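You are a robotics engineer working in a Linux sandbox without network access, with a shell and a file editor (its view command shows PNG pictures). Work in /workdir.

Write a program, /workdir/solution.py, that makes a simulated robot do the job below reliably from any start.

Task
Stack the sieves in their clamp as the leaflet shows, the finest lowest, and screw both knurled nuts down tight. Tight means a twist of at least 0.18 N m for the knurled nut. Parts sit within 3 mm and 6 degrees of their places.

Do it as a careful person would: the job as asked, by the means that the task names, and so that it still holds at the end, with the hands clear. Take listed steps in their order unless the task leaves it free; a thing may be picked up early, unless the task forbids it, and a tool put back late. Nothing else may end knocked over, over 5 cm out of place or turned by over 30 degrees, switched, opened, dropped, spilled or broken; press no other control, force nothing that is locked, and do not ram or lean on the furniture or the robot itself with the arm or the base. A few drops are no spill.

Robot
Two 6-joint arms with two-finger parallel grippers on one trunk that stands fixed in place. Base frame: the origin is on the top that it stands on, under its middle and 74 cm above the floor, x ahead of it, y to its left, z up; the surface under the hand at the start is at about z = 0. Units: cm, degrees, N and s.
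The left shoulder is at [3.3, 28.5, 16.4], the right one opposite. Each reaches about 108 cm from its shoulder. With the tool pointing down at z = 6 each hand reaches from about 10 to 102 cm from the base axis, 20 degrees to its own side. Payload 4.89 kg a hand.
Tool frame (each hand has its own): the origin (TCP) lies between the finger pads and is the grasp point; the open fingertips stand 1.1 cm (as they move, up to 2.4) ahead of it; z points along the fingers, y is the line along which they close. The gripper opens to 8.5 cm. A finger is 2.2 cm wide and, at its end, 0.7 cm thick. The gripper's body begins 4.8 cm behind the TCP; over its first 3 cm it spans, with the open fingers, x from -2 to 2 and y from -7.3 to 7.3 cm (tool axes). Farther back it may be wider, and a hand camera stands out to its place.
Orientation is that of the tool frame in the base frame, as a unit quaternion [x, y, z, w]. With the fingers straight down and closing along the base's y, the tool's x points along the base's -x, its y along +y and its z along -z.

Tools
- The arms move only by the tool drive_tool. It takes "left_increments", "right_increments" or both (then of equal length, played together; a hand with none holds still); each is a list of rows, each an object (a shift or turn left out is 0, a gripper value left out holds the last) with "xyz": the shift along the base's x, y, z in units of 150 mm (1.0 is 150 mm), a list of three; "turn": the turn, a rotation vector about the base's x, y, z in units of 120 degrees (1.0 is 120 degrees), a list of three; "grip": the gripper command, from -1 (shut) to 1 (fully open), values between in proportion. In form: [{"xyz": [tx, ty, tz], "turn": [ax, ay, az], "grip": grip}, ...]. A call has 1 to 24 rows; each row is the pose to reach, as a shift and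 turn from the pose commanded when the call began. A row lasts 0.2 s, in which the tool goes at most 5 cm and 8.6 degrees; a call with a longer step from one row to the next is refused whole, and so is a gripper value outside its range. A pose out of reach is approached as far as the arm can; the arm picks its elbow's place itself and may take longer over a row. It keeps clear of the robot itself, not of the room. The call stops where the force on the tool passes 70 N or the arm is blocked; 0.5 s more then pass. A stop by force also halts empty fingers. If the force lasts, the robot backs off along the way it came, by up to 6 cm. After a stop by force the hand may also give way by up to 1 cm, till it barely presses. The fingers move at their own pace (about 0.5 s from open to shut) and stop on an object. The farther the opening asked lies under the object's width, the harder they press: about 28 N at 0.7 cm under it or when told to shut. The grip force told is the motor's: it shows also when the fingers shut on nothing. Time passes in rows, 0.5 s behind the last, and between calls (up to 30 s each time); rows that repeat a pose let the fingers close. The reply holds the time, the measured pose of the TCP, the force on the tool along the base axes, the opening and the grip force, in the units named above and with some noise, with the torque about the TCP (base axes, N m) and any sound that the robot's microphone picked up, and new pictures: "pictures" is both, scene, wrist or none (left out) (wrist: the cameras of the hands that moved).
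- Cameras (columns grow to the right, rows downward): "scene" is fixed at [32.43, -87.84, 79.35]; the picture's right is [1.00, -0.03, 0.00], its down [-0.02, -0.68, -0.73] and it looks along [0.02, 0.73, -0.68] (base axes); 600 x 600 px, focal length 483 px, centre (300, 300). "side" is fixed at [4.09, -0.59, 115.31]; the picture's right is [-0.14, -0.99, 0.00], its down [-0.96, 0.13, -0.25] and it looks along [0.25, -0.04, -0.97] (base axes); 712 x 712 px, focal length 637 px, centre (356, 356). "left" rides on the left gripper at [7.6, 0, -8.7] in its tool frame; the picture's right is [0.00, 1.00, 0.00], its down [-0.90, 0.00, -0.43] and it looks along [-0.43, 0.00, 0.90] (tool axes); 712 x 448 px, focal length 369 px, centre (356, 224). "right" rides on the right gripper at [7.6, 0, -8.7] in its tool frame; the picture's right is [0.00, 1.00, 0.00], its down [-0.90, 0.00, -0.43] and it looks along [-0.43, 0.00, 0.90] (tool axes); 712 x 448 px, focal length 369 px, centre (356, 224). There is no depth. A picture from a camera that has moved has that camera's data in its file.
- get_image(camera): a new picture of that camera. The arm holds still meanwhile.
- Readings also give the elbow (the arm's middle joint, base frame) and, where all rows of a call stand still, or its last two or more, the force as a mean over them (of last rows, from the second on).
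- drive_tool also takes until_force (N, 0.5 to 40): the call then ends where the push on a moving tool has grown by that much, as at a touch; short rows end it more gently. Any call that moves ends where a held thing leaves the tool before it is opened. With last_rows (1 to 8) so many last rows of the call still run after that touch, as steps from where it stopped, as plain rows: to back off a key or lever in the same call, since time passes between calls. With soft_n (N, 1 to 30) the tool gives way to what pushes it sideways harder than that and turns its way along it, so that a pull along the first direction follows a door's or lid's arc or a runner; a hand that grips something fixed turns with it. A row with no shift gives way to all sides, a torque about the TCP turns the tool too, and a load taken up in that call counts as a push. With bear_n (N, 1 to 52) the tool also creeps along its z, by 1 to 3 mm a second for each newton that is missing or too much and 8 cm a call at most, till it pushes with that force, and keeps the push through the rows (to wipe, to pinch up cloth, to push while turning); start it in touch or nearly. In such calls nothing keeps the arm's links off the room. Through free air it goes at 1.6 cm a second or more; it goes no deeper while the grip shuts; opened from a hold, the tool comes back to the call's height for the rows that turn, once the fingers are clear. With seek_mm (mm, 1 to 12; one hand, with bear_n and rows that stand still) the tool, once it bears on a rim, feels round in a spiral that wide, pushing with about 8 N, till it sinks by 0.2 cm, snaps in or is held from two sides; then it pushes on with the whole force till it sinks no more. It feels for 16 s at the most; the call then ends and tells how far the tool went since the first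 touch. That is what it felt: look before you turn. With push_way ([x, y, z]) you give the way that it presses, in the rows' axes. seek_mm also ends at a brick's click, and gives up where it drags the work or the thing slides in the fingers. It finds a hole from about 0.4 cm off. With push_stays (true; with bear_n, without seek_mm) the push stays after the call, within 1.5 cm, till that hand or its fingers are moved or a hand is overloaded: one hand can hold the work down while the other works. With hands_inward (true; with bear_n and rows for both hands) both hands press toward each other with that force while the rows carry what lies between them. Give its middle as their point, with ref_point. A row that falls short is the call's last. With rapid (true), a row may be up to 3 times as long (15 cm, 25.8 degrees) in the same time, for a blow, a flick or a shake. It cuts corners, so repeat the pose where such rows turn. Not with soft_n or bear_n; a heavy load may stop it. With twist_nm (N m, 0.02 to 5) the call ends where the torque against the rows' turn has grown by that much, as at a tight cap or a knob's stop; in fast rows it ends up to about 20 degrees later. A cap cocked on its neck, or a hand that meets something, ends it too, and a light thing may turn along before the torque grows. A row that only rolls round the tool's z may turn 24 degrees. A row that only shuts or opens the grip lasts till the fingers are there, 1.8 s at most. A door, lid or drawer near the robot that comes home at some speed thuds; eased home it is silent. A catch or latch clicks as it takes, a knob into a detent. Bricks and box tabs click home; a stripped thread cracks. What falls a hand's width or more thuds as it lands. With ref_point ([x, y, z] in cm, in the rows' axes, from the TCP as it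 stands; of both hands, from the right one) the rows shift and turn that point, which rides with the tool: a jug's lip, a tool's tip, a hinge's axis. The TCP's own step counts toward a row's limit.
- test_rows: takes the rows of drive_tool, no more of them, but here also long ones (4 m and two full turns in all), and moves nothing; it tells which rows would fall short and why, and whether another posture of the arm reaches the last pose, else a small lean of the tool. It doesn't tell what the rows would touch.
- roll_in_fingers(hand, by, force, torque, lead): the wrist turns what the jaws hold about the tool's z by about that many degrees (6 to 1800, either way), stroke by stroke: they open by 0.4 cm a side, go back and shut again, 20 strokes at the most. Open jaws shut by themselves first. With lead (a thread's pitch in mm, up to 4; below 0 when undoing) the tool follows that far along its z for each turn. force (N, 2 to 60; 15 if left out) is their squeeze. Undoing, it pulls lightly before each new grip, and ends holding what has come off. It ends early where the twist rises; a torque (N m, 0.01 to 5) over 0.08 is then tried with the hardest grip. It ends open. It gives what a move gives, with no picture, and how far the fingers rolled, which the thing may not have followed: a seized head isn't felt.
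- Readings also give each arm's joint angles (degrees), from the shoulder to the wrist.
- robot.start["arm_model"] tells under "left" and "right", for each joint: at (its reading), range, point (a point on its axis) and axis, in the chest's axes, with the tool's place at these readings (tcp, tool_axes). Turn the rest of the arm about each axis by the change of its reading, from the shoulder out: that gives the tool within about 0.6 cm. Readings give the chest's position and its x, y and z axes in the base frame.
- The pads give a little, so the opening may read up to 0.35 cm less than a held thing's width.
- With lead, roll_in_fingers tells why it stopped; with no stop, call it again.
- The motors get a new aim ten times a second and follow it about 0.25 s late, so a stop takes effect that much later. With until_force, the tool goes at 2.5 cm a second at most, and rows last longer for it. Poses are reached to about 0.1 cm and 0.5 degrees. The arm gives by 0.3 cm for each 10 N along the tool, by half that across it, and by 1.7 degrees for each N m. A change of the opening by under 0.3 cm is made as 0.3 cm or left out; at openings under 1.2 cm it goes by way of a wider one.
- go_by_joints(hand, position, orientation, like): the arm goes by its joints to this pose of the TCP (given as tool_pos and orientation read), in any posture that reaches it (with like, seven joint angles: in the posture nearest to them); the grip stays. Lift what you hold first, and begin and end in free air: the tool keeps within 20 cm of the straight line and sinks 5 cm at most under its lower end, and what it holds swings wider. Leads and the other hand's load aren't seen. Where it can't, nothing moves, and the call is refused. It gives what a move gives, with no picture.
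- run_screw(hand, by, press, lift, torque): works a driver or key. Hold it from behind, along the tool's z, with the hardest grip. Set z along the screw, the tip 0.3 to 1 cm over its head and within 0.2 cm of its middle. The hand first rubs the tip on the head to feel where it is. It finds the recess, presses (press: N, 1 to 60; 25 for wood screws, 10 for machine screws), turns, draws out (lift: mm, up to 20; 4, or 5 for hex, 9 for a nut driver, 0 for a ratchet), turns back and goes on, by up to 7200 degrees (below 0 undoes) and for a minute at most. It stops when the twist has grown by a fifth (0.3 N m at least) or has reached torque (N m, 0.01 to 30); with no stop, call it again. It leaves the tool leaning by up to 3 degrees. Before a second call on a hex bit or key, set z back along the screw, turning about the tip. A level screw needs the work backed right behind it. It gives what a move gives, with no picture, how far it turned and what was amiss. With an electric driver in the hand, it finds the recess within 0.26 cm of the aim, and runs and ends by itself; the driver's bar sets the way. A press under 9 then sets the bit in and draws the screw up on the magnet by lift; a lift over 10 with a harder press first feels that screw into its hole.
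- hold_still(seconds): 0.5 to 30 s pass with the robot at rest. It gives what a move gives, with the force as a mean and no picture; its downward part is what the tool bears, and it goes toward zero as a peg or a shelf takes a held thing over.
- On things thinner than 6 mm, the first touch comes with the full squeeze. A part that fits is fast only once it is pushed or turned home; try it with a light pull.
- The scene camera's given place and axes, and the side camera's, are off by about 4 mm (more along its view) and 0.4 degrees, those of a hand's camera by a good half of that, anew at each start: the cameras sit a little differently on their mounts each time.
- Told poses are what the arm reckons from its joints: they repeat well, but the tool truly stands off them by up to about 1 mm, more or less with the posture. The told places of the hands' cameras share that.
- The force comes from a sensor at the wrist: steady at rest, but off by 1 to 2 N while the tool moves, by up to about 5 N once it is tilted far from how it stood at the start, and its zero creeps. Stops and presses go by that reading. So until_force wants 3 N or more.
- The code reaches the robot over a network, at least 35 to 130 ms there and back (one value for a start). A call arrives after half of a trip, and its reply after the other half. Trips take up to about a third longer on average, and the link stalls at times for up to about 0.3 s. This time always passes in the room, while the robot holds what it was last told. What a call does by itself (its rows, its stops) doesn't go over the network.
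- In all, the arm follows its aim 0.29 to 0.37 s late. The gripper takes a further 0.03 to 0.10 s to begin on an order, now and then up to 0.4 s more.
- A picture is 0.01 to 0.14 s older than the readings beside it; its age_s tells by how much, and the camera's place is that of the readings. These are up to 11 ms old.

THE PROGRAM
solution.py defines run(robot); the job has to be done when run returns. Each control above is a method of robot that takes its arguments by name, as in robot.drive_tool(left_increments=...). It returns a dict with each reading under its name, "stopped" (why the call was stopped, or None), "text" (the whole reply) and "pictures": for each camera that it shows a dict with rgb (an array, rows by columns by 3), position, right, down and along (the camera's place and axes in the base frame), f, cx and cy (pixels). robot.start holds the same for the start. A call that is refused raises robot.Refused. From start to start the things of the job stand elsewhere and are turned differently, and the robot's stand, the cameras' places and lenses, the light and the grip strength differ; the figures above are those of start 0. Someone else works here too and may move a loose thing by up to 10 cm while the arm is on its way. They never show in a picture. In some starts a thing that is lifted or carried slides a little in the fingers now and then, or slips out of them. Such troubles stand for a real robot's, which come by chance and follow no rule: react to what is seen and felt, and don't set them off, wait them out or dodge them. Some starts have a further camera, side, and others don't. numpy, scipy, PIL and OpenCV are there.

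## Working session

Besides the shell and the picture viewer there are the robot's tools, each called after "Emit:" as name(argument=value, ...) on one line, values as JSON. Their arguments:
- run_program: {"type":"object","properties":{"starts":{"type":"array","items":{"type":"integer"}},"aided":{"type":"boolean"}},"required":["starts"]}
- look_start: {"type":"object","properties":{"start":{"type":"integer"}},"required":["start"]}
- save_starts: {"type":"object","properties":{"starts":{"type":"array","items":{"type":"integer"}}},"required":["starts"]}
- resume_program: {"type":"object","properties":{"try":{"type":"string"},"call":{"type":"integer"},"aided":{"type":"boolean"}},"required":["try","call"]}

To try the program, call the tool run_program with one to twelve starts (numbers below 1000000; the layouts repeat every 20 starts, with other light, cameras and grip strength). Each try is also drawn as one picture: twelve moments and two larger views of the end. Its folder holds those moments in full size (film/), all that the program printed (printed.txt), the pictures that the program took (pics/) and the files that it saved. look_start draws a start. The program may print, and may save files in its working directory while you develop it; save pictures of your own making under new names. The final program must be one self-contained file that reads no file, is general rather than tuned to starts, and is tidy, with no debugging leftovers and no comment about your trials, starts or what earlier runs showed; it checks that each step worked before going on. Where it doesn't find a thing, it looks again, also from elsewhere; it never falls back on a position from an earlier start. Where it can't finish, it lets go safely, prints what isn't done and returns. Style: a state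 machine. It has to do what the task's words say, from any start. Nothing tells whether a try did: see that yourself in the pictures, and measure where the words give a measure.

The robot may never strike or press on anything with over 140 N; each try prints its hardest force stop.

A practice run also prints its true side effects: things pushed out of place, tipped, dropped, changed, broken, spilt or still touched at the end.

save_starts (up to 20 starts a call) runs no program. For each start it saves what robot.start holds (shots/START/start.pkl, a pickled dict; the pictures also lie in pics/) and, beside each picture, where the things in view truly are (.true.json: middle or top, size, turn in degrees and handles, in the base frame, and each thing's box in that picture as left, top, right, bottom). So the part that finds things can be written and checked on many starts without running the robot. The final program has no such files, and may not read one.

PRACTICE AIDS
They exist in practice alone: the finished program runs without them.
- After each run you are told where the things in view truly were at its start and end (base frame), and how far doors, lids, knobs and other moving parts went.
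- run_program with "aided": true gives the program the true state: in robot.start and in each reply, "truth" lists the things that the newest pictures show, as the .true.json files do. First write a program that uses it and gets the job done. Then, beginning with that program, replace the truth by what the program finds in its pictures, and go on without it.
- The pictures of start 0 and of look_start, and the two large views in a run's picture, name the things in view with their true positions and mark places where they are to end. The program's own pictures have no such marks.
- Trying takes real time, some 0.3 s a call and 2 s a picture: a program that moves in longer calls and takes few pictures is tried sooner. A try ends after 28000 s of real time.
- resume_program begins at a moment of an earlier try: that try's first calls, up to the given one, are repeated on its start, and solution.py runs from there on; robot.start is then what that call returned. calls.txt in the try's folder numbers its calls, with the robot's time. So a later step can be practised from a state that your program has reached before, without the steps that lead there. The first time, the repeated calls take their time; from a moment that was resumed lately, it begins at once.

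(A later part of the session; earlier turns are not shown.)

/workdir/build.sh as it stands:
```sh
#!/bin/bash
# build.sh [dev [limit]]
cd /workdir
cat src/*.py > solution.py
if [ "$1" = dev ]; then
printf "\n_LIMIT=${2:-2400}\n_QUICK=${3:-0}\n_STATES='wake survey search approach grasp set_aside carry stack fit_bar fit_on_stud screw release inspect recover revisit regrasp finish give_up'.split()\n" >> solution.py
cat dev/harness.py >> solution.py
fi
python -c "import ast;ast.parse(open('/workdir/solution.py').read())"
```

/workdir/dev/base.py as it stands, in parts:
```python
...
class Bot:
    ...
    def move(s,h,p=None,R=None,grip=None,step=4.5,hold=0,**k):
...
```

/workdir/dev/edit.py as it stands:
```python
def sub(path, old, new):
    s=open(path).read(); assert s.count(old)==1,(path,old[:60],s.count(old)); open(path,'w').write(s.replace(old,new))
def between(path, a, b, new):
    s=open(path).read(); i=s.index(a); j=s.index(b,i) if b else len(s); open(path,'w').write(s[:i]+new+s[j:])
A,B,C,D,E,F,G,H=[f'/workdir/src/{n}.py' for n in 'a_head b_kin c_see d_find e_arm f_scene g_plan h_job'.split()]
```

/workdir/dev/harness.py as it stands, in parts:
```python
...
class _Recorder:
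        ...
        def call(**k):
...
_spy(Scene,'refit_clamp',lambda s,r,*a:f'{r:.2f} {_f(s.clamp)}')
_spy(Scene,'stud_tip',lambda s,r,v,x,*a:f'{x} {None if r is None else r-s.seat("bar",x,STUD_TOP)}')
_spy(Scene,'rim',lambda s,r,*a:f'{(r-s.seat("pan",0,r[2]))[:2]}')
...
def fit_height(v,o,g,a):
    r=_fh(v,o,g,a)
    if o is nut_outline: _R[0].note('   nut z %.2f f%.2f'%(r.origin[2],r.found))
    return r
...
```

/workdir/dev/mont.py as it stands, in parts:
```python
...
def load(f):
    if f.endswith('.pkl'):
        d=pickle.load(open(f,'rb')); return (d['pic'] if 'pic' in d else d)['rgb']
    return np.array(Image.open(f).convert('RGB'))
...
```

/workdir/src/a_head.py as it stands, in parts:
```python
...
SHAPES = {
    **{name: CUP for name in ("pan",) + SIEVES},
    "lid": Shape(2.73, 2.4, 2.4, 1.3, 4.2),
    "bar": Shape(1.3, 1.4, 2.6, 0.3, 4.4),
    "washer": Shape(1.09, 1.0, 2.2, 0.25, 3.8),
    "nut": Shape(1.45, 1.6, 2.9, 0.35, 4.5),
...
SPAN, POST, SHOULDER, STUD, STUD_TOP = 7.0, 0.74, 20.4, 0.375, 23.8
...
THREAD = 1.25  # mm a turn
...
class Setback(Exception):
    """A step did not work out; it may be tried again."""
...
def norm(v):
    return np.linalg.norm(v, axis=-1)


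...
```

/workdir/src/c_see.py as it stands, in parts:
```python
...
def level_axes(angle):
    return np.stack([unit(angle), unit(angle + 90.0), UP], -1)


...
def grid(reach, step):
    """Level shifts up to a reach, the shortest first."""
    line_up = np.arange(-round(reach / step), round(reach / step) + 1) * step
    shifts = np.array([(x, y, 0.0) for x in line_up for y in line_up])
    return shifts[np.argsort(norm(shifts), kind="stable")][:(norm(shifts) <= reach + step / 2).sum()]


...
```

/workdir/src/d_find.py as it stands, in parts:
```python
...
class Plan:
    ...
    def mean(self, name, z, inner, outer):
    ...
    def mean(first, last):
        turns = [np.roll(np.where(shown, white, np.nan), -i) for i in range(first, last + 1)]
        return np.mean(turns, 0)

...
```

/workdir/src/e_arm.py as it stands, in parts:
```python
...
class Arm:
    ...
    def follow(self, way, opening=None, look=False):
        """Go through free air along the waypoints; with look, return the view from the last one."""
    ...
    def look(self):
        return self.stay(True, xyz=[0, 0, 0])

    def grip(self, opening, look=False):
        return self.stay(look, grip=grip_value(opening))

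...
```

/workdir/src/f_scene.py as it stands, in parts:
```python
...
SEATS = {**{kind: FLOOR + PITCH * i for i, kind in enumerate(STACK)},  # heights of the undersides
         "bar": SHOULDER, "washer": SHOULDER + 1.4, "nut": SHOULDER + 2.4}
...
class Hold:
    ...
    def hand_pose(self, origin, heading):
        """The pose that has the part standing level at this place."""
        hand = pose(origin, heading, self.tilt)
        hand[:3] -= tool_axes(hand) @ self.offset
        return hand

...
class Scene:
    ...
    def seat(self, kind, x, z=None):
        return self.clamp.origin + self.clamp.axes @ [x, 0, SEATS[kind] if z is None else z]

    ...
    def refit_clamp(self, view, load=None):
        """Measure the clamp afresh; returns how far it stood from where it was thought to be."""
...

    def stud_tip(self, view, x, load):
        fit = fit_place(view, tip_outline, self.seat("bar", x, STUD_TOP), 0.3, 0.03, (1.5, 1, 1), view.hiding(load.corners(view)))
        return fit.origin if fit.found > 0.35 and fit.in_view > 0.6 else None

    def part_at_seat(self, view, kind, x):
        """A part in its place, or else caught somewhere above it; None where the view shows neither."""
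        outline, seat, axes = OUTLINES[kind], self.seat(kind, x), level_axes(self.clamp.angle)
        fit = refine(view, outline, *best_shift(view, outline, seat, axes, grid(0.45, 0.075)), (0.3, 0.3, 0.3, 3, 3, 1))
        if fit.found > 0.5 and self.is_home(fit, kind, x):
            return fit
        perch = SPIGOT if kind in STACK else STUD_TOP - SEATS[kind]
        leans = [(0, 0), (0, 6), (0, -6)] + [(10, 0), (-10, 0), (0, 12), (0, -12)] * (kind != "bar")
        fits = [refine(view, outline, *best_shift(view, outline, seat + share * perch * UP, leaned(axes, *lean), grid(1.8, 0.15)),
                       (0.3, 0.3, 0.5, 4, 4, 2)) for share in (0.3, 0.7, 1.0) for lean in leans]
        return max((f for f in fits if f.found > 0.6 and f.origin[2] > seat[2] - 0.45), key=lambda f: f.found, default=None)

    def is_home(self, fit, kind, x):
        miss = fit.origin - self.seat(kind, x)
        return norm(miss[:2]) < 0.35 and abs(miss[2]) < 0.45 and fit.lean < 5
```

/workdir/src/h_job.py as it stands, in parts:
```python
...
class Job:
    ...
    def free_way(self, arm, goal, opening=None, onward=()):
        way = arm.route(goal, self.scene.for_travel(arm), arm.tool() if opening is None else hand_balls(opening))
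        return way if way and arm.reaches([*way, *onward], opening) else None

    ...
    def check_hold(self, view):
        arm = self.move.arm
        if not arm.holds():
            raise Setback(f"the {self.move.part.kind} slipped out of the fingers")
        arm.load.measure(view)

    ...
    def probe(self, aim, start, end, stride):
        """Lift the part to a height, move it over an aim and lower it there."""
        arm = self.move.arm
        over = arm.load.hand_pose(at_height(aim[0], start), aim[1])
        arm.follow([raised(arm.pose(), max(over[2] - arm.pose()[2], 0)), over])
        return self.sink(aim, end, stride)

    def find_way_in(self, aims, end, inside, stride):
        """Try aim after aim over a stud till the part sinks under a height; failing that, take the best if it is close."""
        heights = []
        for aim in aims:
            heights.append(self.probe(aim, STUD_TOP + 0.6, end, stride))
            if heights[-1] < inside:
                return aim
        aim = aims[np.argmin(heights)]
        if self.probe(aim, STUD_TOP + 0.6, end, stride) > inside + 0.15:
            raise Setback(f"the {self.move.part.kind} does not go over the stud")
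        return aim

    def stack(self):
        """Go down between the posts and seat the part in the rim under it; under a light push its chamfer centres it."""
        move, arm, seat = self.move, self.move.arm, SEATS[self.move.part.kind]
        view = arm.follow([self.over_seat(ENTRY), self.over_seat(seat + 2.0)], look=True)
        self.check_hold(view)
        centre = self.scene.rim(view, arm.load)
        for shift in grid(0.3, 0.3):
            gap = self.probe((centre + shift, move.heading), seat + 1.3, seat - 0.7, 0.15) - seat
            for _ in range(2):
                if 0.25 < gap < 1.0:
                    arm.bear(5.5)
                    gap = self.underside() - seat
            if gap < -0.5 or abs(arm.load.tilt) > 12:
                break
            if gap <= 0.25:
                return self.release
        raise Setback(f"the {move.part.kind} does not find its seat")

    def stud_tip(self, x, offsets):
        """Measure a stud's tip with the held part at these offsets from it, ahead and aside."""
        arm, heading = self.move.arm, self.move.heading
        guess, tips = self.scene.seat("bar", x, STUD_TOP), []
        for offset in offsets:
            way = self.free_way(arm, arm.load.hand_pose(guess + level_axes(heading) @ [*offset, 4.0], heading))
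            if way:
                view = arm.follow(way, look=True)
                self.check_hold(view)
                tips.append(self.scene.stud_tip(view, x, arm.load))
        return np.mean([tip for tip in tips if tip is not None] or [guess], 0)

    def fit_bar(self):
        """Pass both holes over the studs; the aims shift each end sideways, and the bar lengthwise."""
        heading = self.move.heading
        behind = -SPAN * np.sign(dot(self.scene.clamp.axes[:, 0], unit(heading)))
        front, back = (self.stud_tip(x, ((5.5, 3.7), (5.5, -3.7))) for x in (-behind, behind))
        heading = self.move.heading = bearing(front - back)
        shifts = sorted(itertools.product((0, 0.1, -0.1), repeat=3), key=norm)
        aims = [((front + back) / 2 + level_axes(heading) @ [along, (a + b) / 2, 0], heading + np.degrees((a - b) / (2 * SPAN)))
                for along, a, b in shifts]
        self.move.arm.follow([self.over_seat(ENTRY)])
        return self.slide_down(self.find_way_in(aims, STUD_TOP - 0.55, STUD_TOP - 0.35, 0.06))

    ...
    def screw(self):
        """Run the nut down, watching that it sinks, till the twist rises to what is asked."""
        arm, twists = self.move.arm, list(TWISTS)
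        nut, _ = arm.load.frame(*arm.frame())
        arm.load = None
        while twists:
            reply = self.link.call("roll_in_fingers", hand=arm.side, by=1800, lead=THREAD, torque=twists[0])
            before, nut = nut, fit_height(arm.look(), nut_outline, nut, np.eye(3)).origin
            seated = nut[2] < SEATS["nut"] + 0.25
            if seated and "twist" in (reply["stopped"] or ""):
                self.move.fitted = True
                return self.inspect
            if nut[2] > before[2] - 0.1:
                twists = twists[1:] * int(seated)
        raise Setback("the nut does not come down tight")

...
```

```bash
cd /workdir && for r in runs/018_* runs/014_*; do echo "$r: $(grep -c 'stud_tip' $r/trace.txt) tips, None: $(grep -c 'stud_tip.*None' $r/trace.txt); nut underside: $(grep 'underside nut' $r/trace.txt | awk '{print $5}' | tr '\n' ' ' | cut -c1-100)"; done; cat dev/logs.py truth.py dev/mont.py
```

```text
runs/018_start42: 8 tips, None: 0; nut underside: 0.69 0.74 
runs/018_start43: 7 tips, None: 0; nut underside: 0.72 
runs/018_start44: 8 tips, None: 0; nut underside: 0.77 0.72 
runs/018_start45: 8 tips, None: 1; nut underside: 0.72 0.70 
runs/018_start46: 7 tips, None: 0; nut underside: 0.79 0.79 
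runs/018_start47: 8 tips, None: 0; nut underside: 0.81 0.70 
runs/018_start50: 8 tips, None: 0; nut underside: 0.67 0.70 
runs/018_start52: 8 tips, None: 0; nut underside: 0.77 0.78 
runs/018_start55: 9 tips, None: 1; nut underside: 0.77 1.04 1.05 1.05 1.04 1.03 1.05 1.04 1.03 1.03 1.04 1.04 1.01 1.03 1.02 1.03 1.04 1.01 1.02 1.04 
runs/018_start56: 8 tips, None: 0; nut underside: 0.79 0.77 
runs/018_start58: 8 tips, None: 0; nut underside: 0.77 0.77 
runs/018_start59: 8 tips, None: 0; nut underside: 0.78 0.77 
runs/014_start40: 8 tips, None: 0; nut underside: 
runs/014_start41: 8 tips, None: 0; nut underside: 
runs/014_start48: 0 tips, None: 0; nut underside: 
runs/014_start49: 7 tips, None: 0; nut underside: 
runs/014_start51: 8 tips, None: 1; nut underside: 
runs/014_start53: 8 tips, None: 0; nut underside: 
import pickle,os,glob,numpy as np
from PIL import Image
from scipy.spatial.transform import Rotation as Rot
def log(run):
    out=[]
    with open(f'{run}/log.pkl','rb') as f:
        while True:
            try: out.append(pickle.load(f))
            except (EOFError,pickle.UnpicklingError): return out
def shots(run,only=None):
    """(n, side, picture with rgb, reply) for each hand picture"""
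    files={c:sorted(glob.glob(f'{run}/pics/*_{c}.png'),key=lambda f:int(os.path.basename(f).split('_')[0])) for c in('left','right')}
    idx={'left':0,'right':0}
    for n,name,k,r,t in log(run):
        if isinstance(r,dict):
            for c,p in r['pictures'].items():
                if c in idx:
                    idx[c]+=1
                    if only is not None and n not in only: continue
                    p=dict(p); p['rgb']=np.array(Image.open(files[c][idx[c]-1]).convert('RGB')); yield n,c,p,r
import json,glob,pickle
def truth(s):
    T={}
    for f in glob.glob(f'/workdir/shots/{s}/pics/*.true.json'):
        for t in json.load(open(f))['things']:
            T[(t['name'],tuple(t['centre']))]=t
    return list(T.values())
def start(s): return pickle.load(open(f'/workdir/shots/{s}/start.pkl','rb'))
import sys,pickle,numpy as np,cv2
from PIL import Image
def load(f):
    if f.endswith('.pkl'):
        d=pickle.load(open(f,'rb')); return (d['pic'] if 'pic' in d else d)['rgb']
    return np.array(Image.open(f).convert('RGB'))
def mont(ims,cols,out,labels=None,scale=1):
    H=max(i.shape[0] for i in ims);W=max(i.shape[1] for i in ims)
    rows=-(-len(ims)//cols); M=np.zeros((rows*H,cols*W,3),np.uint8)
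    for k,i in enumerate(ims):
        i=np.ascontiguousarray(i)
        if labels: cv2.putText(i,labels[k],(4,16),0,0.55,(255,0,0),2)
        M[k//cols*H:k//cols*H+i.shape[0],k%cols*W:k%cols*W+i.shape[1]]=i
    if scale!=1: M=cv2.resize(M,None,fx=scale,fy=scale,interpolation=cv2.INTER_AREA if scale<1 else cv2.INTER_CUBIC)
    Image.fromarray(M).save(out)
if __name__=='__main__':
    cols=int(sys.argv[1]); sc=float(sys.argv[2]); fs=sys.argv[3:]
    mont([load(f).copy() for f in fs],cols,'/workdir/pics/m.png',[f.split('/')[-1][:-4] for f in fs],sc)
```

```bash
cd /workdir/dev && python - <<'E'
exec(open('edit.py').read())
between(H,'    def find_way_in(','    def stack(self)','''    def find_way_in(self, aims, end, inside, stride):
        """Try aim after aim over a stud till the part sinks under a height."""
        for aim in aims:
            if self.probe(aim, STUD_TOP + 0.6, end, stride) < inside:
                return aim
        raise Setback(f"the {self.move.part.kind} does not go over the stud")

''')
between(H,'    def stud_tip(self, x, offsets)','    def fit_bar(self)','''    def stud_tip(self, x, offsets):
        """Measure a stud's tip with the held part at these offsets from it, ahead and aside; further ahead if need be."""
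        arm, heading, scene = self.move.arm, self.move.heading, self.scene
        for further in (0, 1.5, 3.0):
            tips = []
            for ahead, aside in offsets:
                over = scene.seat("bar", x, STUD_TOP) + level_axes(heading) @ [ahead + further, aside, 4.0]
                way = self.free_way(arm, arm.load.hand_pose(over, heading))
                if way:
                    view = arm.follow(way, look=True)
                    self.check_hold(view)
                    if further:
                        scene.refit_clamp(view, arm.load)
                    tips += scene.stud_tip(view, x, arm.load)
            if tips:
                return np.mean(tips, 0)
        raise Setback("the tip of the stud does not show")

''')
sub(F,'''    def stud_tip(self, view, x, load):
        fit''','''    def stud_tip(self, view, x, load):
        """The middle of a stud's end face, in a list that is empty where the view does not show it."""
        fit''')
sub(F,'return fit.origin if fit.found > 0.35 and fit.in_view > 0.6 else None','return [fit.origin] * int(fit.found > 0.35 and fit.in_view > 0.6)')
between(H,'''            reply = self.link.call("roll_in_fingers"''','''        raise Setback("the nut does not come down tight")''','''            stop = self.link.call("roll_in_fingers", hand=arm.side, by=1800, lead=THREAD, torque=twists[0])["stopped"] or ""
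            if "nothing" in stop:
                arm.grip(SHAPES["nut"].opening)
                break
            before, nut = nut, fit_height(arm.look(), nut_outline, nut, np.eye(3)).origin
            seated = nut[2] < SEATS["nut"] + 0.25
            if seated and "twist" in stop:
                self.move.fitted = True
                return self.inspect
            if nut[2] > before[2] - 0.1:
                twists = twists[1:] * int(seated)
''')
sub(F,'norm(miss[:2]) < 0.35 and abs(miss[2]) < 0.45 and fit.lean < 5','norm(miss[:2]) < 0.8 and abs(miss[2]) < 0.35 and fit.lean < 5')
sub(F,'grid(0.45, 0.075)), (0.3, 0.3, 0.3, 3, 3, 1))','grid(0.75, 0.075)), (0.3, 0.3, 0.3, 3, 3, 1))')
sub('/workdir/dev/harness.py','''f'{x} {None if r is None else r-s.seat("bar",x,STUD_TOP)}')''','''f'{x} {r[0]-s.seat("bar",x,STUD_TOP) if r else None}')''')
E
cd /workdir; grep -h "part_at_seat" runs/018_*/trace.txt runs/014_*/trace.txt | grep -v None | sed 's/\[/ /g; s/\]/ /g' | awk '{k=$4; z=$7; if(!(k in mn)||z<mn[k])mn[k]=z; if(!(k in mx)||z>mx[k])mx[k]=z; n[k]++; s[k]=s[k]" "z} END{for(k in n)print k,n[k],mn[k],mx[k]}'; grep -h "part_at_seat" runs/018_*/trace.txt runs/014_*/trace.txt | grep -v None | sed 's/\[/ /g; s/\]/ /g' | awk '$7>0.2||$7<-0.2'; grep -h "underside \(bar\|washer\)" runs/018_*/trace.txt | awk '{print $4,$5}' | awk '$2>0.5' | sort | uniq -c | awk '{printf "%s:%s(%s) ",$2,$3,$1}'
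```

```text
orange 17 -0.12 0.01
pan 18 -0.08 0.07
nut 62 -0.13 0.18
washer 34 -0.07 0.11
purple 18 -0.04 0.13
lid 17 -0.16 0.
red 17 -0.06 0.04
yellow 17 -0.05 0.06
bar 17 -0.18 0.12
green 18 -0.16 0.04
teal 18 -0.08 0.06
blue 18 -0.08 0.04
bar:0.68(1) bar:2.38(1) bar:2.84(4) bar:2.85(1) bar:2.87(1) bar:2.89(1) bar:2.90(1) bar:2.91(1) bar:2.93(2) bar:3.00(1) bar:3.06(1) bar:3.13(1) bar:3.40(2) bar:3.42(1) bar:3.43(1) washer:1.26(1) washer:1.28(3) washer:1.29(1) washer:1.30(7) washer:1.31(4) washer:1.32(2) washer:1.33(1) washer:1.34(1) washer:1.35(1) washer:1.36(1) washer:1.37(1) washer:1.39(1) 
```

```bash
cd /workdir && ./build.sh && python dev/names.py && ./build.sh dev 3300 0
```

```text
undefined {}
unused []
attrs ['Refused', 'T', 'all', 'append', 'argmax', 'argmin', 'as_matrix', 'as_rotvec', 'astype', 'clear', 'copy', 'count', 'fromkeys', 'get', 'join', 'max', 'min', 'pop', 'reduce', 'remove', 'reshape', 'shape', 'solve', 'start', 'sum', 'tolist', 'values']
longest line 141 lines 1682
```

Emit:
run_program(starts=[100,101,108,109,111,113,117,103,115,102,104,105], aided=false)

```text
start 100: the program ran to its end; ended at 914 s after 361 calls; force stops 0; side effects: none; picture: runs/019_start100/film.png
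truly, at the start (base frame, cm): sieve clamp middle [27.6, -8.9, 11.9], turned -93.0 degrees; collecting pan middle [17.1, 2.0, 1.3], turned -95.0 degrees; purple sieve middle [33.7, -36.5, 1.3], turned -120.0 degrees; blue sieve middle [24.0, 28.6, 1.3], turned -85.0 degrees; teal sieve middle [18.3, -46.0, 1.3], turned -78.0 degrees; green sieve middle [24.6, 17.1, 1.3], turned -99.0 degrees; yellow sieve middle [18.8, -24.6, 1.3], turned -112.0 degrees; orange sieve middle [37.8, 15.5, 1.3], turned -101.0 degrees; red sieve middle [18.0, -33.9, 1.3], turned -55.0 degrees; sieve lid middle [16.0, 12.1, 1.2], turned -116.0 degrees; clamp bar middle [43.8, -0.3, 0.7], turned -116.0 degrees; thick washer middle [23.3, 7.5, 0.5], turned -118.0 degrees; thick washer middle [44.1, -22.0, 0.5], turned -81.0 degrees; knurled nut middle [38.4, -20.8, 0.8], turned 178.0 degrees; knurled nut middle [44.5, -32.1, 0.8], turned 159.0 degrees; leaflet middle [64.8, -13.4, 13.3], turned -91.0 degrees
truly, at the end (base frame, cm): sieve clamp middle [27.6, -8.9, 11.9], turned -93.0 degrees; collecting pan middle [27.6, -9.0, 3.2], turned -103.0 degrees; purple sieve middle [27.6, -8.9, 5.2], turned -93.0 degrees; blue sieve middle [27.6, -8.9, 7.2], turned -93.0 degrees; teal sieve middle [27.6, -8.9, 9.2], turned -93.0 degrees; green sieve middle [27.6, -8.9, 11.2], turned -94.0 degrees; yellow sieve middle [27.6, -9.0, 13.2], turned -92.0 degrees; orange sieve middle [27.6, -9.0, 15.2], turned -94.0 degrees; red sieve middle [27.6, -8.9, 17.2], turned -92.0 degrees; sieve lid middle [27.6, -8.9, 19.1], turned -164.0 degrees; clamp bar middle [27.5, -8.9, 21.1], turned -93.0 degrees; thick washer middle [28.0, -1.9, 22.3], turned -161.0 degrees; thick washer middle [27.2, -15.9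, 22.3], turned -84.0 degrees; knurled nut middle [28.0, -2.0, 23.6], turned 144.0 degrees; knurled nut middle [27.2, -15.9, 23.6], turned 162.0 degrees
done: the sieves are stacked and both nuts are tight
206 MB real 1592 s, sim 913 s, 361 calls

start 101: the program ran to its end; ended at 865 s after 346 calls; force stops 0; side effects: none; picture: runs/019_start101/film.png
truly, at the start (base frame, cm): sieve clamp middle [26.7, 0.6, 11.9], turned -107.0 degrees; collecting pan middle [21.0, 15.9, 1.3], turned -81.0 degrees; purple sieve middle [37.1, -26.2, 1.3], turned -101.0 degrees; blue sieve middle [39.0, 37.0, 1.3], turned -108.0 degrees; teal sieve middle [14.1, -24.4, 1.3], turned -125.0 degrees; green sieve middle [24.2, 25.4, 1.3], turned -94.0 degrees; yellow sieve middle [27.0, -16.0, 1.3], turned -80.0 degrees; orange sieve middle [34.1, 23.2, 1.3], turned -83.0 degrees; red sieve middle [28.8, -26.3, 1.3], turned -81.0 degrees; sieve lid middle [15.4, 27.1, 1.2], turned -56.0 degrees; clamp bar middle [41.7, 12.1, 0.7], turned -84.0 degrees; thick washer middle [27.7, 17.8, 0.5], turned -87.0 degrees; thick washer middle [38.7, -12.4, 0.5], turned -70.0 degrees; knurled nut middle [40.9, -18.9, 0.8], turned 156.0 degrees; knurled nut middle [47.7, -17.8, 0.8], turned 170.0 degrees; leaflet middle [59.4, 7.9, 13.3], turned -79.0 degrees
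truly, at the end (base frame, cm): sieve clamp middle [26.7, 0.5, 11.9], turned -107.0 degrees; collecting pan middle [26.7, 0.5, 3.2], turned -131.0 degrees; purple sieve middle [26.7, 0.5, 5.2], turned -105.0 degrees; blue sieve middle [26.8, 0.5, 7.2], turned -108.0 degrees; teal sieve middle [26.8, 0.5, 9.2], turned -106.0 degrees; green sieve middle [26.7, 0.5, 11.2], turned -106.0 degrees; yellow sieve middle [26.7, 0.5, 13.2], turned -106.0 degrees; orange sieve middle [26.7, 0.5, 15.2], turned -108.0 degrees; red sieve middle [26.7, 0.5, 17.2], turned -107.0 degrees; sieve lid middle [26.7, 0.5, 19.1], turned -52.0 degrees; clamp bar middle [26.7, 0.5, 21.1], turned -107.0 degrees; thick washer middle [28.6, 7.3, 22.3], turned -122.0 degrees; thick washer middle [24.6, -6.2, 22.3], turned -27.0 degrees; knurled nut middle [24.7, -6.2, 23.6], turned 136.0 degrees; knurled nut middle [28.7, 7.2, 23.6], turned 170.0 degrees
setback: the left arm was stopped: stopped in row 3 (left hand): the held thing left the tool; the commanded pose is now the measured one
done: the sieves are stacked and both nuts are tight
206 MB real 1561 s, sim 864 s, 346 calls

start 108: the program ran to its end; ended at 1083 s after 410 calls; force stops 0; side effects: none; picture: runs/019_start108/film.png
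truly, at the start (base frame, cm): sieve clamp middle [31.0, -20.5, 11.9], turned -96.0 degrees; collecting pan middle [12.8, -8.9, 1.3], turned -61.0 degrees; purple sieve middle [34.2, -44.4, 1.3], turned -103.0 degrees; blue sieve middle [33.0, 17.2, 1.3], turned -107.0 degrees; teal sieve middle [19.5, -54.9, 1.3], turned -123.0 degrees; green sieve middle [22.5, 5.8, 1.3], turned -108.0 degrees; yellow sieve middle [11.8, -30.6, 1.3], turned -99.0 degrees; orange sieve middle [32.7, 5.4, 1.3], turned -51.0 degrees; red sieve middle [19.3, -42.4, 1.3], turned -92.0 degrees; sieve lid middle [12.0, 10.1, 1.2], turned -107.0 degrees; clamp bar middle [42.9, 4.6, 0.7], turned -97.0 degrees; thick washer middle [45.5, -8.6, 0.5], turned -111.0 degrees; thick washer middle [21.4, -34.6, 0.5], turned -75.0 degrees; knurled nut middle [48.2, -36.0, 0.8], turned -161.0 degrees; knurled nut middle [43.5, -47.9, 0.8], turned -151.0 degrees; leaflet middle [61.9, -10.4, 13.3], turned -97.0 degrees
truly, at the end (base frame, cm): sieve clamp middle [31.0, -20.6, 11.9], turned -96.0 degrees; collecting pan middle [31.0, -20.6, 3.2], turned -43.0 degrees; purple sieve middle [31.0, -20.5, 5.2], turned -96.0 degrees; blue sieve middle [31.0, -20.5, 7.2], turned -96.0 degrees; teal sieve middle [31.1, -20.5, 9.2], turned -96.0 degrees; green sieve middle [31.0, -20.5, 11.2], turned -97.0 degrees; yellow sieve middle [31.0, -20.5, 13.2], turned -95.0 degrees; orange sieve middle [31.1, -20.5, 15.2], turned -98.0 degrees; red sieve middle [31.1, -20.5, 17.2], turned -98.0 degrees; sieve lid middle [31.2, -20.5, 19.1], turned -104.0 degrees; clamp bar middle [31.0, -20.6, 21.1], turned -96.0 degrees; thick washer middle [31.8, -13.6, 22.3], turned -162.0 degrees; thick washer middle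 [30.3, -27.5, 22.3], turned -160.0 degrees; knurled nut middle [31.8, -13.6, 23.6], turned 180.0 degrees; knurled nut middle [30.2, -27.5, 23.6], turned -168.0 degrees
done: the sieves are stacked and both nuts are tight
206 MB real 1842 s, sim 1082 s, 410 calls

start 109: the program ran to its end; ended at 944 s after 358 calls; force stops 0; side effects: none; picture: runs/019_start109/film.png
truly, at the start (base frame, cm): sieve clamp middle [27.7, -10.0, 11.9], turned -106.0 degrees; collecting pan middle [24.9, 5.1, 1.3], turned -83.0 degrees; purple sieve middle [33.4, -32.7, 1.3], turned -96.0 degrees; blue sieve middle [30.2, 27.8, 1.3], turned -100.0 degrees; teal sieve middle [35.0, -41.9, 1.3], turned -95.0 degrees; green sieve middle [11.0, 6.8, 1.3], turned -126.0 degrees; yellow sieve middle [12.6, -17.8, 1.3], turned -95.0 degrees; orange sieve middle [22.9, 17.1, 1.3], turned -100.0 degrees; red sieve middle [18.2, -29.6, 1.3], turned -87.0 degrees; sieve lid middle [13.9, 18.9, 1.2], turned -106.0 degrees; clamp bar middle [44.2, 14.3, 0.7], turned -96.0 degrees; thick washer middle [45.3, -5.9, 0.5], turned -108.0 degrees; thick washer middle [26.2, -26.3, 0.5], turned -88.0 degrees; knurled nut middle [41.7, -25.1, 0.8], turned 167.0 degrees; knurled nut middle [43.1, -37.7, 0.8], turned -162.0 degrees; leaflet middle [61.6, -4.0, 13.3], turned -86.0 degrees
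truly, at the end (base frame, cm): sieve clamp middle [27.7, -10.1, 11.9], turned -106.0 degrees; collecting pan middle [27.7, -10.1, 3.2], turned -110.0 degrees; purple sieve middle [27.7, -10.1, 5.2], turned -106.0 degrees; blue sieve middle [27.7, -10.1, 7.2], turned -107.0 degrees; teal sieve middle [27.7, -10.0, 9.2], turned -106.0 degrees; green sieve middle [27.7, -10.0, 11.2], turned -106.0 degrees; yellow sieve middle [27.8, -10.1, 13.2], turned -106.0 degrees; orange sieve middle [27.7, -10.1, 15.2], turned -107.0 degrees; red sieve middle [27.7, -10.1, 17.2], turned -106.0 degrees; sieve lid middle [27.8, -10.0, 19.1], turned -128.0 degrees; clamp bar middle [27.7, -10.1, 21.1], turned -106.0 degrees; thick washer middle [25.7, -16.8, 22.3], turned -79.0 degrees; thick washer middle [29.7, -3.4, 22.3], turned -49.0 degrees; knurled nut middle [29.6, -3.4, 23.6], turned 176.0 degrees; knurled nut middle [25.7, -16.8, 23.6], turned 178.0 degrees
done: the sieves are stacked and both nuts are tight
206 MB real 1603 s, sim 943 s, 358 calls

start 111: the program ran to its end; ended at 944 s after 368 calls; force stops 0; side effects: none; picture: runs/019_start111/film.png
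truly, at the start (base frame, cm): sieve clamp middle [25.9, 1.1, 11.9], turned -107.0 degrees; collecting pan middle [21.9, 17.7, 1.3], turned -89.0 degrees; purple sieve middle [39.9, -24.8, 1.3], turned -130.0 degrees; blue sieve middle [32.4, 35.5, 1.3], turned -106.0 degrees; teal sieve middle [14.7, -27.0, 1.3], turned -80.0 degrees; green sieve middle [12.4, 16.5, 1.3], turned -108.0 degrees; yellow sieve middle [23.8, -15.8, 1.3], turned -63.0 degrees; orange sieve middle [34.2, 24.8, 1.3], turned -76.0 degrees; red sieve middle [23.7, -28.6, 1.3], turned -55.0 degrees; sieve lid middle [11.2, 25.7, 1.2], turned -59.0 degrees; clamp bar middle [45.3, 21.7, 0.7], turned -82.0 degrees; thick washer middle [38.5, 4.9, 0.5], turned -69.0 degrees; thick washer middle [43.7, -11.5, 0.5], turned -71.0 degrees; knurled nut middle [38.6, -13.9, 0.8], turned 159.0 degrees; knurled nut middle [47.2, -22.8, 0.8], turned 163.0 degrees; leaflet middle [61.2, 10.5, 13.3], turned -89.0 degrees
truly, at the end (base frame, cm): sieve clamp middle [25.9, 1.0, 11.9], turned -107.0 degrees; collecting pan middle [25.9, 1.1, 3.2], turned -141.0 degrees; purple sieve middle [26.0, 1.1, 5.2], turned -106.0 degrees; blue sieve middle [25.9, 1.1, 7.2], turned -107.0 degrees; teal sieve middle [25.9, 1.1, 9.2], turned -106.0 degrees; green sieve middle [25.9, 1.1, 11.2], turned -108.0 degrees; yellow sieve middle [25.8, 1.0, 13.2], turned -107.0 degrees; orange sieve middle [25.9, 1.0, 15.2], turned -107.0 degrees; red sieve middle [25.9, 1.1, 17.2], turned -107.0 degrees; sieve lid middle [25.9, 1.1, 19.1], turned -32.0 degrees; clamp bar middle [26.0, 1.0, 21.1], turned -107.0 degrees; thick washer middle [27.9, 7.8, 22.3], turned -75.0 degrees; thick washer middle [23.9, -5.7, 22.3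], turned -29.0 degrees; knurled nut middle [28.0, 7.7, 23.6], turned 125.0 degrees; knurled nut middle [23.9, -5.7, 23.6], turned -177.0 degrees
done: the sieves are stacked and both nuts are tight
206 MB real 1604 s, sim 943 s, 368 calls

start 113: the program ran to its end; ended at 1029 s after 397 calls; force stops 0; side effects: none; picture: runs/019_start113/film.png
truly, at the start (base frame, cm): sieve clamp middle [23.9, -10.5, 11.9], turned -93.0 degrees; collecting pan middle [17.5, 6.4, 1.3], turned -71.0 degrees; purple sieve middle [47.1, -26.9, 1.3], turned -128.0 degrees; blue sieve middle [28.7, 28.5, 1.3], turned -105.0 degrees; teal sieve middle [31.5, -48.4, 1.3], turned -74.0 degrees; green sieve middle [24.1, 19.4, 1.3], turned -92.0 degrees; yellow sieve middle [26.5, -25.9, 1.3], turned -61.0 degrees; orange sieve middle [34.7, 18.0, 1.3], turned -62.0 degrees; red sieve middle [32.7, -39.3, 1.3], turned -69.0 degrees; sieve lid middle [13.5, 21.3, 1.2], turned -68.0 degrees; clamp bar middle [39.3, -1.1, 0.7], turned -87.0 degrees; thick washer middle [46.1, -7.3, 0.5], turned -81.0 degrees; thick washer middle [40.6, -19.4, 0.5], turned -100.0 degrees; knurled nut middle [35.9, -20.4, 0.8], turned 153.0 degrees; knurled nut middle [45.8, -34.8, 0.8], turned -174.0 degrees; leaflet middle [63.9, -8.9, 13.3], turned -93.0 degrees
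truly, at the end (base frame, cm): sieve clamp middle [23.9, -10.5, 11.9], turned -92.0 degrees; collecting pan middle [23.9, -10.5, 3.2], turned -108.0 degrees; purple sieve middle [23.9, -10.5, 5.2], turned -92.0 degrees; blue sieve middle [24.0, -10.5, 7.2], turned -91.0 degrees; teal sieve middle [24.0, -10.5, 9.2], turned -93.0 degrees; green sieve middle [24.0, -10.5, 11.2], turned -93.0 degrees; yellow sieve middle [24.0, -10.5, 13.2], turned -94.0 degrees; orange sieve middle [24.0, -10.5, 15.2], turned -93.0 degrees; red sieve middle [23.9, -10.5, 17.2], turned -92.0 degrees; sieve lid middle [24.0, -10.5, 19.1], turned -90.0 degrees; clamp bar middle [23.9, -10.5, 21.1], turned -92.0 degrees; thick washer middle [24.2, -3.6, 22.3], turned -58.0 degrees; thick washer middle [23.6, -17.5, 22.3], turned -109.0 degrees; knurled nut middle [24.2, -3.5, 23.6], turned 103.0 degrees; knurled nut middle [23.6, -17.5, 23.6], turned 159.0 degrees
done: the sieves are stacked and both nuts are tight
207 MB real 1678 s, sim 1029 s, 397 calls

start 117: the program ran to its end; ended at 1198 s after 497 calls; force stops 0; side effects: none; picture: runs/019_start117/film.png
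truly, at the start (base frame, cm): sieve clamp middle [29.0, 0.4, 11.9], turned -110.0 degrees; collecting pan middle [13.9, 4.6, 1.3], turned -95.0 degrees; purple sieve middle [33.3, -24.3, 1.3], turned -120.0 degrees; blue sieve middle [30.6, 36.1, 1.3], turned -97.0 degrees; teal sieve middle [32.2, -35.1, 1.3], turned -104.0 degrees; green sieve middle [15.6, 14.5, 1.3], turned -95.0 degrees; yellow sieve middle [15.2, -4.3, 1.3], turned -80.0 degrees; orange sieve middle [24.1, 19.7, 1.3], turned -89.0 degrees; red sieve middle [23.0, -19.4, 1.3], turned -73.0 degrees; sieve lid middle [20.7, 36.8, 1.2], turned -116.0 degrees; clamp bar middle [41.2, 25.3, 0.7], turned -90.0 degrees; thick washer middle [33.5, 20.8, 0.5], turned -103.0 degrees; thick washer middle [32.9, -14.8, 0.5], turned -124.0 degrees; knurled nut middle [40.9, -10.5, 0.8], turned 157.0 degrees; knurled nut middle [40.7, -25.0, 0.8], turned -173.0 degrees; leaflet middle [61.1, 1.7, 13.3], turned -81.0 degrees
truly, at the end (base frame, cm): sieve clamp middle [29.0, 0.3, 11.9], turned -110.0 degrees; collecting pan middle [29.0, 0.3, 3.2], turned -125.0 degrees; purple sieve middle [29.0, 0.3, 5.2], turned -109.0 degrees; blue sieve middle [29.0, 0.3, 7.2], turned -110.0 degrees; teal sieve middle [29.0, 0.4, 9.2], turned -110.0 degrees; green sieve middle [29.0, 0.3, 11.2], turned -110.0 degrees; yellow sieve middle [29.0, 0.4, 13.2], turned -109.0 degrees; orange sieve middle [29.0, 0.4, 15.2], turned -110.0 degrees; red sieve middle [29.0, 0.5, 17.2], turned -109.0 degrees; sieve lid middle [29.0, 0.4, 19.1], turned -156.0 degrees; clamp bar middle [29.1, 0.3, 21.1], turned -110.0 degrees; thick washer middle [31.4, 6.9, 22.3], turned -82.0 degrees; thick washer middle [26.7, -6.3, 22.3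], turned -83.0 degrees; knurled nut middle [31.3, 6.9, 23.6], turned 119.0 degrees; knurled nut middle [26.6, -6.3, 23.6], turned 177.0 degrees
done: the sieves are stacked and both nuts are tight
206 MB real 1765 s, sim 1197 s, 497 calls

start 103: the program ran to its end; ended at 890 s after 333 calls; force stops 0; side effects: none; picture: runs/019_start103/film.png
truly, at the start (base frame, cm): sieve clamp middle [26.5, -14.5, 11.9], turned -126.0 degrees; collecting pan middle [21.4, 1.1, 1.3], turned -78.0 degrees; purple sieve middle [39.3, -39.7, 1.3], turned -96.0 degrees; blue sieve middle [36.1, 22.0, 1.3], turned -103.0 degrees; teal sieve middle [35.2, -52.8, 1.3], turned -68.0 degrees; green sieve middle [22.1, 13.5, 1.3], turned -102.0 degrees; yellow sieve middle [24.2, -30.7, 1.3], turned -68.0 degrees; orange sieve middle [35.1, 8.9, 1.3], turned -92.0 degrees; red sieve middle [29.7, -41.3, 1.3], turned -99.0 degrees; sieve lid middle [13.3, 19.6, 1.2], turned -129.0 degrees; clamp bar middle [43.2, 3.6, 0.7], turned -96.0 degrees; thick washer middle [29.0, -0.9, 0.5], turned -77.0 degrees; thick washer middle [35.3, -30.2, 0.5], turned -65.0 degrees; knurled nut middle [42.0, -29.2, 0.8], turned 177.0 degrees; knurled nut middle [52.3, -33.1, 0.8], turned -164.0 degrees; leaflet middle [61.9, -5.5, 13.3], turned -90.0 degrees
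truly, at the end (base frame, cm): sieve clamp middle [26.5, -14.5, 11.9], turned -126.0 degrees; collecting pan middle [26.5, -14.5, 3.2], turned -139.0 degrees; purple sieve middle [26.5, -14.5, 5.2], turned -125.0 degrees; blue sieve middle [26.5, -14.5, 7.2], turned -127.0 degrees; teal sieve middle [26.6, -14.5, 9.2], turned -126.0 degrees; green sieve middle [26.5, -14.5, 11.2], turned -127.0 degrees; yellow sieve middle [26.5, -14.4, 13.2], turned -125.0 degrees; orange sieve middle [26.5, -14.4, 15.2], turned -126.0 degrees; red sieve middle [26.4, -14.4, 17.2], turned -125.0 degrees; sieve lid middle [26.5, -14.5, 19.1], turned -160.0 degrees; clamp bar middle [26.5, -14.6, 21.1], turned -126.0 degrees; thick washer middle [30.5, -8.8, 22.3], turned -38.0 degrees; thick washer middle [22.4, -20.2, 22.3], turned -75.0 degrees; knurled nut middle [30.6, -8.9, 23.6], turned 180.0 degrees; knurled nut middle [22.4, -20.2, 23.6], turned 175.0 degrees
setback: the right arm was stopped: stopped in row 3 (right hand): the held thing left the tool; the commanded pose is now the measured one
done: the sieves are stacked and both nuts are tight
206 MB real 1540 s, sim 889 s, 333 calls

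start 115: the program ran to its end; ended at 921 s after 352 calls; force stops 0; side effects: none; picture: runs/019_start115/film.png
truly, at the start (base frame, cm): sieve clamp middle [28.8, -0.2, 11.9], turned -116.0 degrees; collecting pan middle [15.6, 15.1, 1.3], turned -83.0 degrees; purple sieve middle [34.1, -27.8, 1.3], turned -129.0 degrees; blue sieve middle [40.3, 36.0, 1.3], turned -145.0 degrees; teal sieve middle [27.0, -37.8, 1.3], turned -73.0 degrees; green sieve middle [22.0, 25.6, 1.3], turned -87.0 degrees; yellow sieve middle [14.0, -8.3, 1.3], turned -93.0 degrees; orange sieve middle [30.4, 24.5, 1.3], turned -84.0 degrees; red sieve middle [21.8, -17.1, 1.3], turned -31.0 degrees; sieve lid middle [24.2, 33.9, 1.2], turned -123.0 degrees; clamp bar middle [42.7, 21.0, 0.7], turned -92.0 degrees; thick washer middle [31.7, 16.0, 0.5], turned -126.0 degrees; thick washer middle [35.0, -18.9, 0.5], turned -77.0 degrees; knurled nut middle [42.0, -10.1, 0.8], turned -161.0 degrees; knurled nut middle [42.1, -20.6, 0.8], turned -154.0 degrees; leaflet middle [59.6, 6.3, 13.3], turned -80.0 degrees
truly, at the end (base frame, cm): sieve clamp middle [28.7, -0.3, 11.9], turned -115.0 degrees; collecting pan middle [28.7, -0.3, 3.2], turned -142.0 degrees; purple sieve middle [28.8, -0.3, 5.2], turned -114.0 degrees; blue sieve middle [28.8, -0.3, 7.2], turned -114.0 degrees; teal sieve middle [28.8, -0.3, 9.2], turned -117.0 degrees; green sieve middle [28.8, -0.3, 11.2], turned -117.0 degrees; yellow sieve middle [28.8, -0.2, 13.2], turned -115.0 degrees; orange sieve middle [28.8, -0.3, 15.2], turned -116.0 degrees; red sieve middle [28.8, -0.3, 17.2], turned -116.0 degrees; sieve lid middle [28.9, -0.3, 19.1], turned -153.0 degrees;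 clamp bar middle [28.8, -0.2, 21.1], turned -115.0 degrees; thick washer middle [31.7, 6.1, 22.3], turned -161.0 degrees; thick washer middle [25.8, -6.6, 22.3], turned -38.0 degrees; knurled nut middle [31.7, 6.1, 23.6], turned 162.0 degrees; knurled nut middle [25.7, -6.6, 23.6], turned -130.0 degrees
done: the sieves are stacked and both nuts are tight
206 MB real 1649 s, sim 921 s, 352 calls

start 102: the program ran to its end; ended at 1036 s after 402 calls; force stops 0; side effects: none; picture: runs/019_start102/film.png
truly, at the start (base frame, cm): sieve clamp middle [24.6, -9.7, 11.9], turned -115.0 degrees; collecting pan middle [18.1, 6.9, 1.3], turned -89.0 degrees; purple sieve middle [44.3, -26.2, 1.3], turned -140.0 degrees; blue sieve middle [42.4, 17.6, 1.3], turned -99.0 degrees; teal sieve middle [37.9, -41.0, 1.3], turned -88.0 degrees; green sieve middle [19.4, 15.8, 1.3], turned -72.0 degrees; yellow sieve middle [18.3, -26.0, 1.3], turned -94.0 degrees; orange sieve middle [30.9, 14.8, 1.3], turned -99.0 degrees; red sieve middle [25.5, -35.8, 1.3], turned -64.0 degrees; sieve lid middle [20.1, 27.9, 1.2], turned -87.0 degrees; clamp bar middle [43.3, -3.3, 0.7], turned -125.0 degrees; thick washer middle [28.3, 5.3, 0.5], turned -82.0 degrees; thick washer middle [28.8, -27.4, 0.5], turned -101.0 degrees; knurled nut middle [42.7, -18.6, 0.8], turned 141.0 degrees; knurled nut middle [46.1, -36.8, 0.8], turned -168.0 degrees; leaflet middle [62.8, -16.2, 13.3], turned -87.0 degrees
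truly, at the end (base frame, cm): sieve clamp middle [24.6, -9.8, 11.9], turned -115.0 degrees; collecting pan middle [24.6, -9.7, 3.2], turned -114.0 degrees; purple sieve middle [24.6, -9.7, 5.2], turned -114.0 degrees; blue sieve middle [24.6, -9.7, 7.2], turned -115.0 degrees; teal sieve middle [24.7, -9.6, 9.2], turned -114.0 degrees; green sieve middle [24.6, -9.7, 11.2], turned -116.0 degrees; yellow sieve middle [24.6, -9.7, 13.2], turned -114.0 degrees; orange sieve middle [24.6, -9.7, 15.2], turned -116.0 degrees; red sieve middle [24.7, -9.6, 17.2], turned -115.0 degrees; sieve lid middle [24.7, -9.6, 19.1], turned -96.0 degrees; clamp bar middle [24.6, -9.8, 21.1], turned -115.0 degrees; thick washer middle [27.6, -3.4, 22.3], turned -107.0 degrees; thick washer middle [21.7, -16.1, 22.3], turned -72.0 degrees; knurled nut middle [27.5, -3.4, 23.6], turned 119.0 degrees; knurled nut middle [21.6, -16.1, 23.6], turned 174.0 degrees
done: the sieves are stacked and both nuts are tight
206 MB real 1834 s, sim 1035 s, 402 calls

start 104: the program ran to its end; ended at 926 s after 359 calls; force stops 0; side effects: none; picture: runs/019_start104/film.png
truly, at the start (base frame, cm): sieve clamp middle [24.5, 0.6, 11.9], turned -94.0 degrees; collecting pan middle [36.5, 8.3, 1.3], turned -86.0 degrees; purple sieve middle [39.7, -24.6, 1.3], turned -112.0 degrees; blue sieve middle [28.7, 33.7, 1.3], turned -111.0 degrees; teal sieve middle [37.0, -35.7, 1.3], turned -65.0 degrees; green sieve middle [12.6, 19.0, 1.3], turned -67.0 degrees; yellow sieve middle [24.1, -16.9, 1.3], turned -91.0 degrees; orange sieve middle [23.6, 23.8, 1.3], turned -102.0 degrees; red sieve middle [17.2, -27.8, 1.3], turned -86.0 degrees; sieve lid middle [14.8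, 29.4, 1.2], turned -108.0 degrees; clamp bar middle [44.5, 14.3, 0.7], turned -83.0 degrees; thick washer middle [23.0, 16.1, 0.5], turned -109.0 degrees; thick washer middle [40.5, -7.3, 0.5], turned -118.0 degrees; knurled nut middle [47.5, -12.3, 0.8], turned -165.0 degrees; knurled nut middle [39.5, -16.8, 0.8], turned -168.0 degrees; leaflet middle [63.1, 3.6, 13.3], turned -89.0 degrees
truly, at the end (base frame, cm): sieve clamp middle [24.5, 0.6, 11.9], turned -94.0 degrees; collecting pan middle [24.5, 0.6, 3.2], turned -111.0 degrees; purple sieve middle [24.5, 0.6, 5.2], turned -92.0 degrees; blue sieve middle [24.5, 0.6, 7.2], turned -92.0 degrees; teal sieve middle [24.5, 0.6, 9.2], turned -92.0 degrees; green sieve middle [24.5, 0.6, 11.2], turned -95.0 degrees; yellow sieve middle [24.6, 0.6, 13.2], turned -92.0 degrees; orange sieve middle [24.6, 0.6, 15.2], turned -95.0 degrees; red sieve middle [24.6, 0.6, 17.2], turned -92.0 degrees; sieve lid middle [24.6, 0.6, 19.1], turned -111.0 degrees; clamp bar middle [24.5, 0.6, 21.1], turned -94.0 degrees; thick washer middle [24.9, 7.5, 22.3], turned -77.0 degrees; thick washer middle [24.0, -6.4, 22.3], turned -75.0 degrees; knurled nut middle [24.9, 7.6, 23.6], turned 166.0 degrees; knurled nut middle [24.0, -6.4, 23.6], turned 170.0 degrees
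done: the sieves are stacked and both nuts are tight
207 MB real 1628 s, sim 926 s, 359 calls

start 105: the program ran to its end; ended at 968 s after 383 calls; force stops 0; side effects: none; picture: runs/019_start105/film.png
truly, at the start (base frame, cm): sieve clamp middle [28.4, -1.4, 11.9], turned -94.0 degrees; collecting pan middle [14.7, 15.3, 1.3], turned -110.0 degrees; purple sieve middle [33.3, -29.9, 1.3], turned -89.0 degrees; blue sieve middle [34.8, 35.0, 1.3], turned -113.0 degrees; teal sieve middle [24.4, -35.1, 1.3], turned -69.0 degrees; green sieve middle [24.7, 29.0, 1.3], turned -80.0 degrees; yellow sieve middle [15.3, -16.4, 1.3], turned -76.0 degrees; orange sieve middle [33.2, 25.7, 1.3], turned -70.0 degrees; red sieve middle [16.0, -24.4, 1.3], turned -87.0 degrees; sieve lid middle [14.7, 24.3, 1.2], turned -79.0 degrees; clamp bar middle [39.6, 12.3, 0.7], turned -90.0 degrees; thick washer middle [26.0, 17.3, 0.5], turned -102.0 degrees; thick washer middle [30.7, -18.8, 0.5], turned -55.0 degrees; knurled nut middle [37.8, -9.2, 0.8], turned -179.0 degrees; knurled nut middle [49.7, -17.2, 0.8], turned 179.0 degrees; leaflet middle [58.9, 9.9, 13.3], turned -80.0 degrees
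truly, at the end (base frame, cm): sieve clamp middle [28.4, -1.4, 11.9], turned -94.0 degrees; collecting pan middle [28.4, -1.3, 3.2], turned -138.0 degrees; purple sieve middle [28.4, -1.3, 5.2], turned -93.0 degrees; blue sieve middle [28.4, -1.4, 7.2], turned -95.0 degrees; teal sieve middle [28.3, -1.4, 9.2], turned -93.0 degrees; green sieve middle [28.3, -1.4, 11.2], turned -94.0 degrees; yellow sieve middle [28.3, -1.4, 13.2], turned -93.0 degrees; orange sieve middle [28.3, -1.3, 15.2], turned -95.0 degrees; red sieve middle [28.3, -1.3, 17.2], turned -98.0 degrees; sieve lid middle [28.3, -1.4, 19.1], turned -58.0 degrees; clamp bar middle [28.4, -1.4, 21.1], turned -94.0 degrees; thick washer middle [28.9, 5.6, 22.3], turned -142.0 degrees; thick washer middle [27.9, -8.4, 22.3], turned -20.0 degrees; knurled nut middle [28.9, 5.6, 23.6], turned -172.0 degrees; knurled nut middle [27.9, -8.3, 23.6], turned -167.0 degrees
setback: the left arm was stopped: stopped in row 3 (left hand): the held thing left the tool; the commanded pose is now the measured one
done: the sieves are stacked and both nuts are tight
207 MB real 1612 s, sim 967 s, 383 calls
```

```bash
cd /workdir && cp -r src src_v2 && ./build.sh && cp solution.py solution_v2.py && cat dev/t_events.py && python dev/t_events.py runs/019_* | cut -c1-220 | head -80
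```

```text
exec(open('dev/env.py').read())
for run in sys.argv[1:]:
    try: L=log(run); S=states(run)
    except Exception as e: continue
    last={}; ev=[]
    def state(n): 
        s=[x for x in S if x[0]<n]; return (s[-1][1], STEPS[min(len(s[-1][2]['placed']),13)]) if s else None
    for n,name,k,r,t in L:
        if not isinstance(r,dict): continue
        if r.get('stopped') and 'left the tool' in r['stopped']:
            side='left' if 'left hand' in r['stopped'] else 'right'
            print(run[-10:],'SLIP call',n,state(n),r[side+'_tool_pos'])
        for th in r.get('truth') or []:
            nm=th['name']
            if key(nm) in('washer','nut',None): continue
            c=np.array(th['centre'])
            if nm in last and norm(c[:2]-last[nm][1][:2])>0.7 and abs(c[2]-last[nm][1][2])<0.2 and c[2]<12.5 and (c[2]<2 or 'clamp' in nm):
                print(run[-10:],'moved',nm,'between calls',last[nm][0],n,state(n),last[nm][1],c,round(float(norm(c-last[nm][1])),1),'yaw',last[nm][2],th.get('yaw'))
            last[nm]=(n,c,th.get('yaw'))
9_start101 SLIP call 123 ('grasp', 'green') [39.95, 30.0, 8.03]
9_start103 SLIP call 81 ('grasp', 'teal') [35.2, -52.81, 8.02]
9_start105 SLIP call 161 ('grasp', 'orange') [33.16, 25.66, 7.94]
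```

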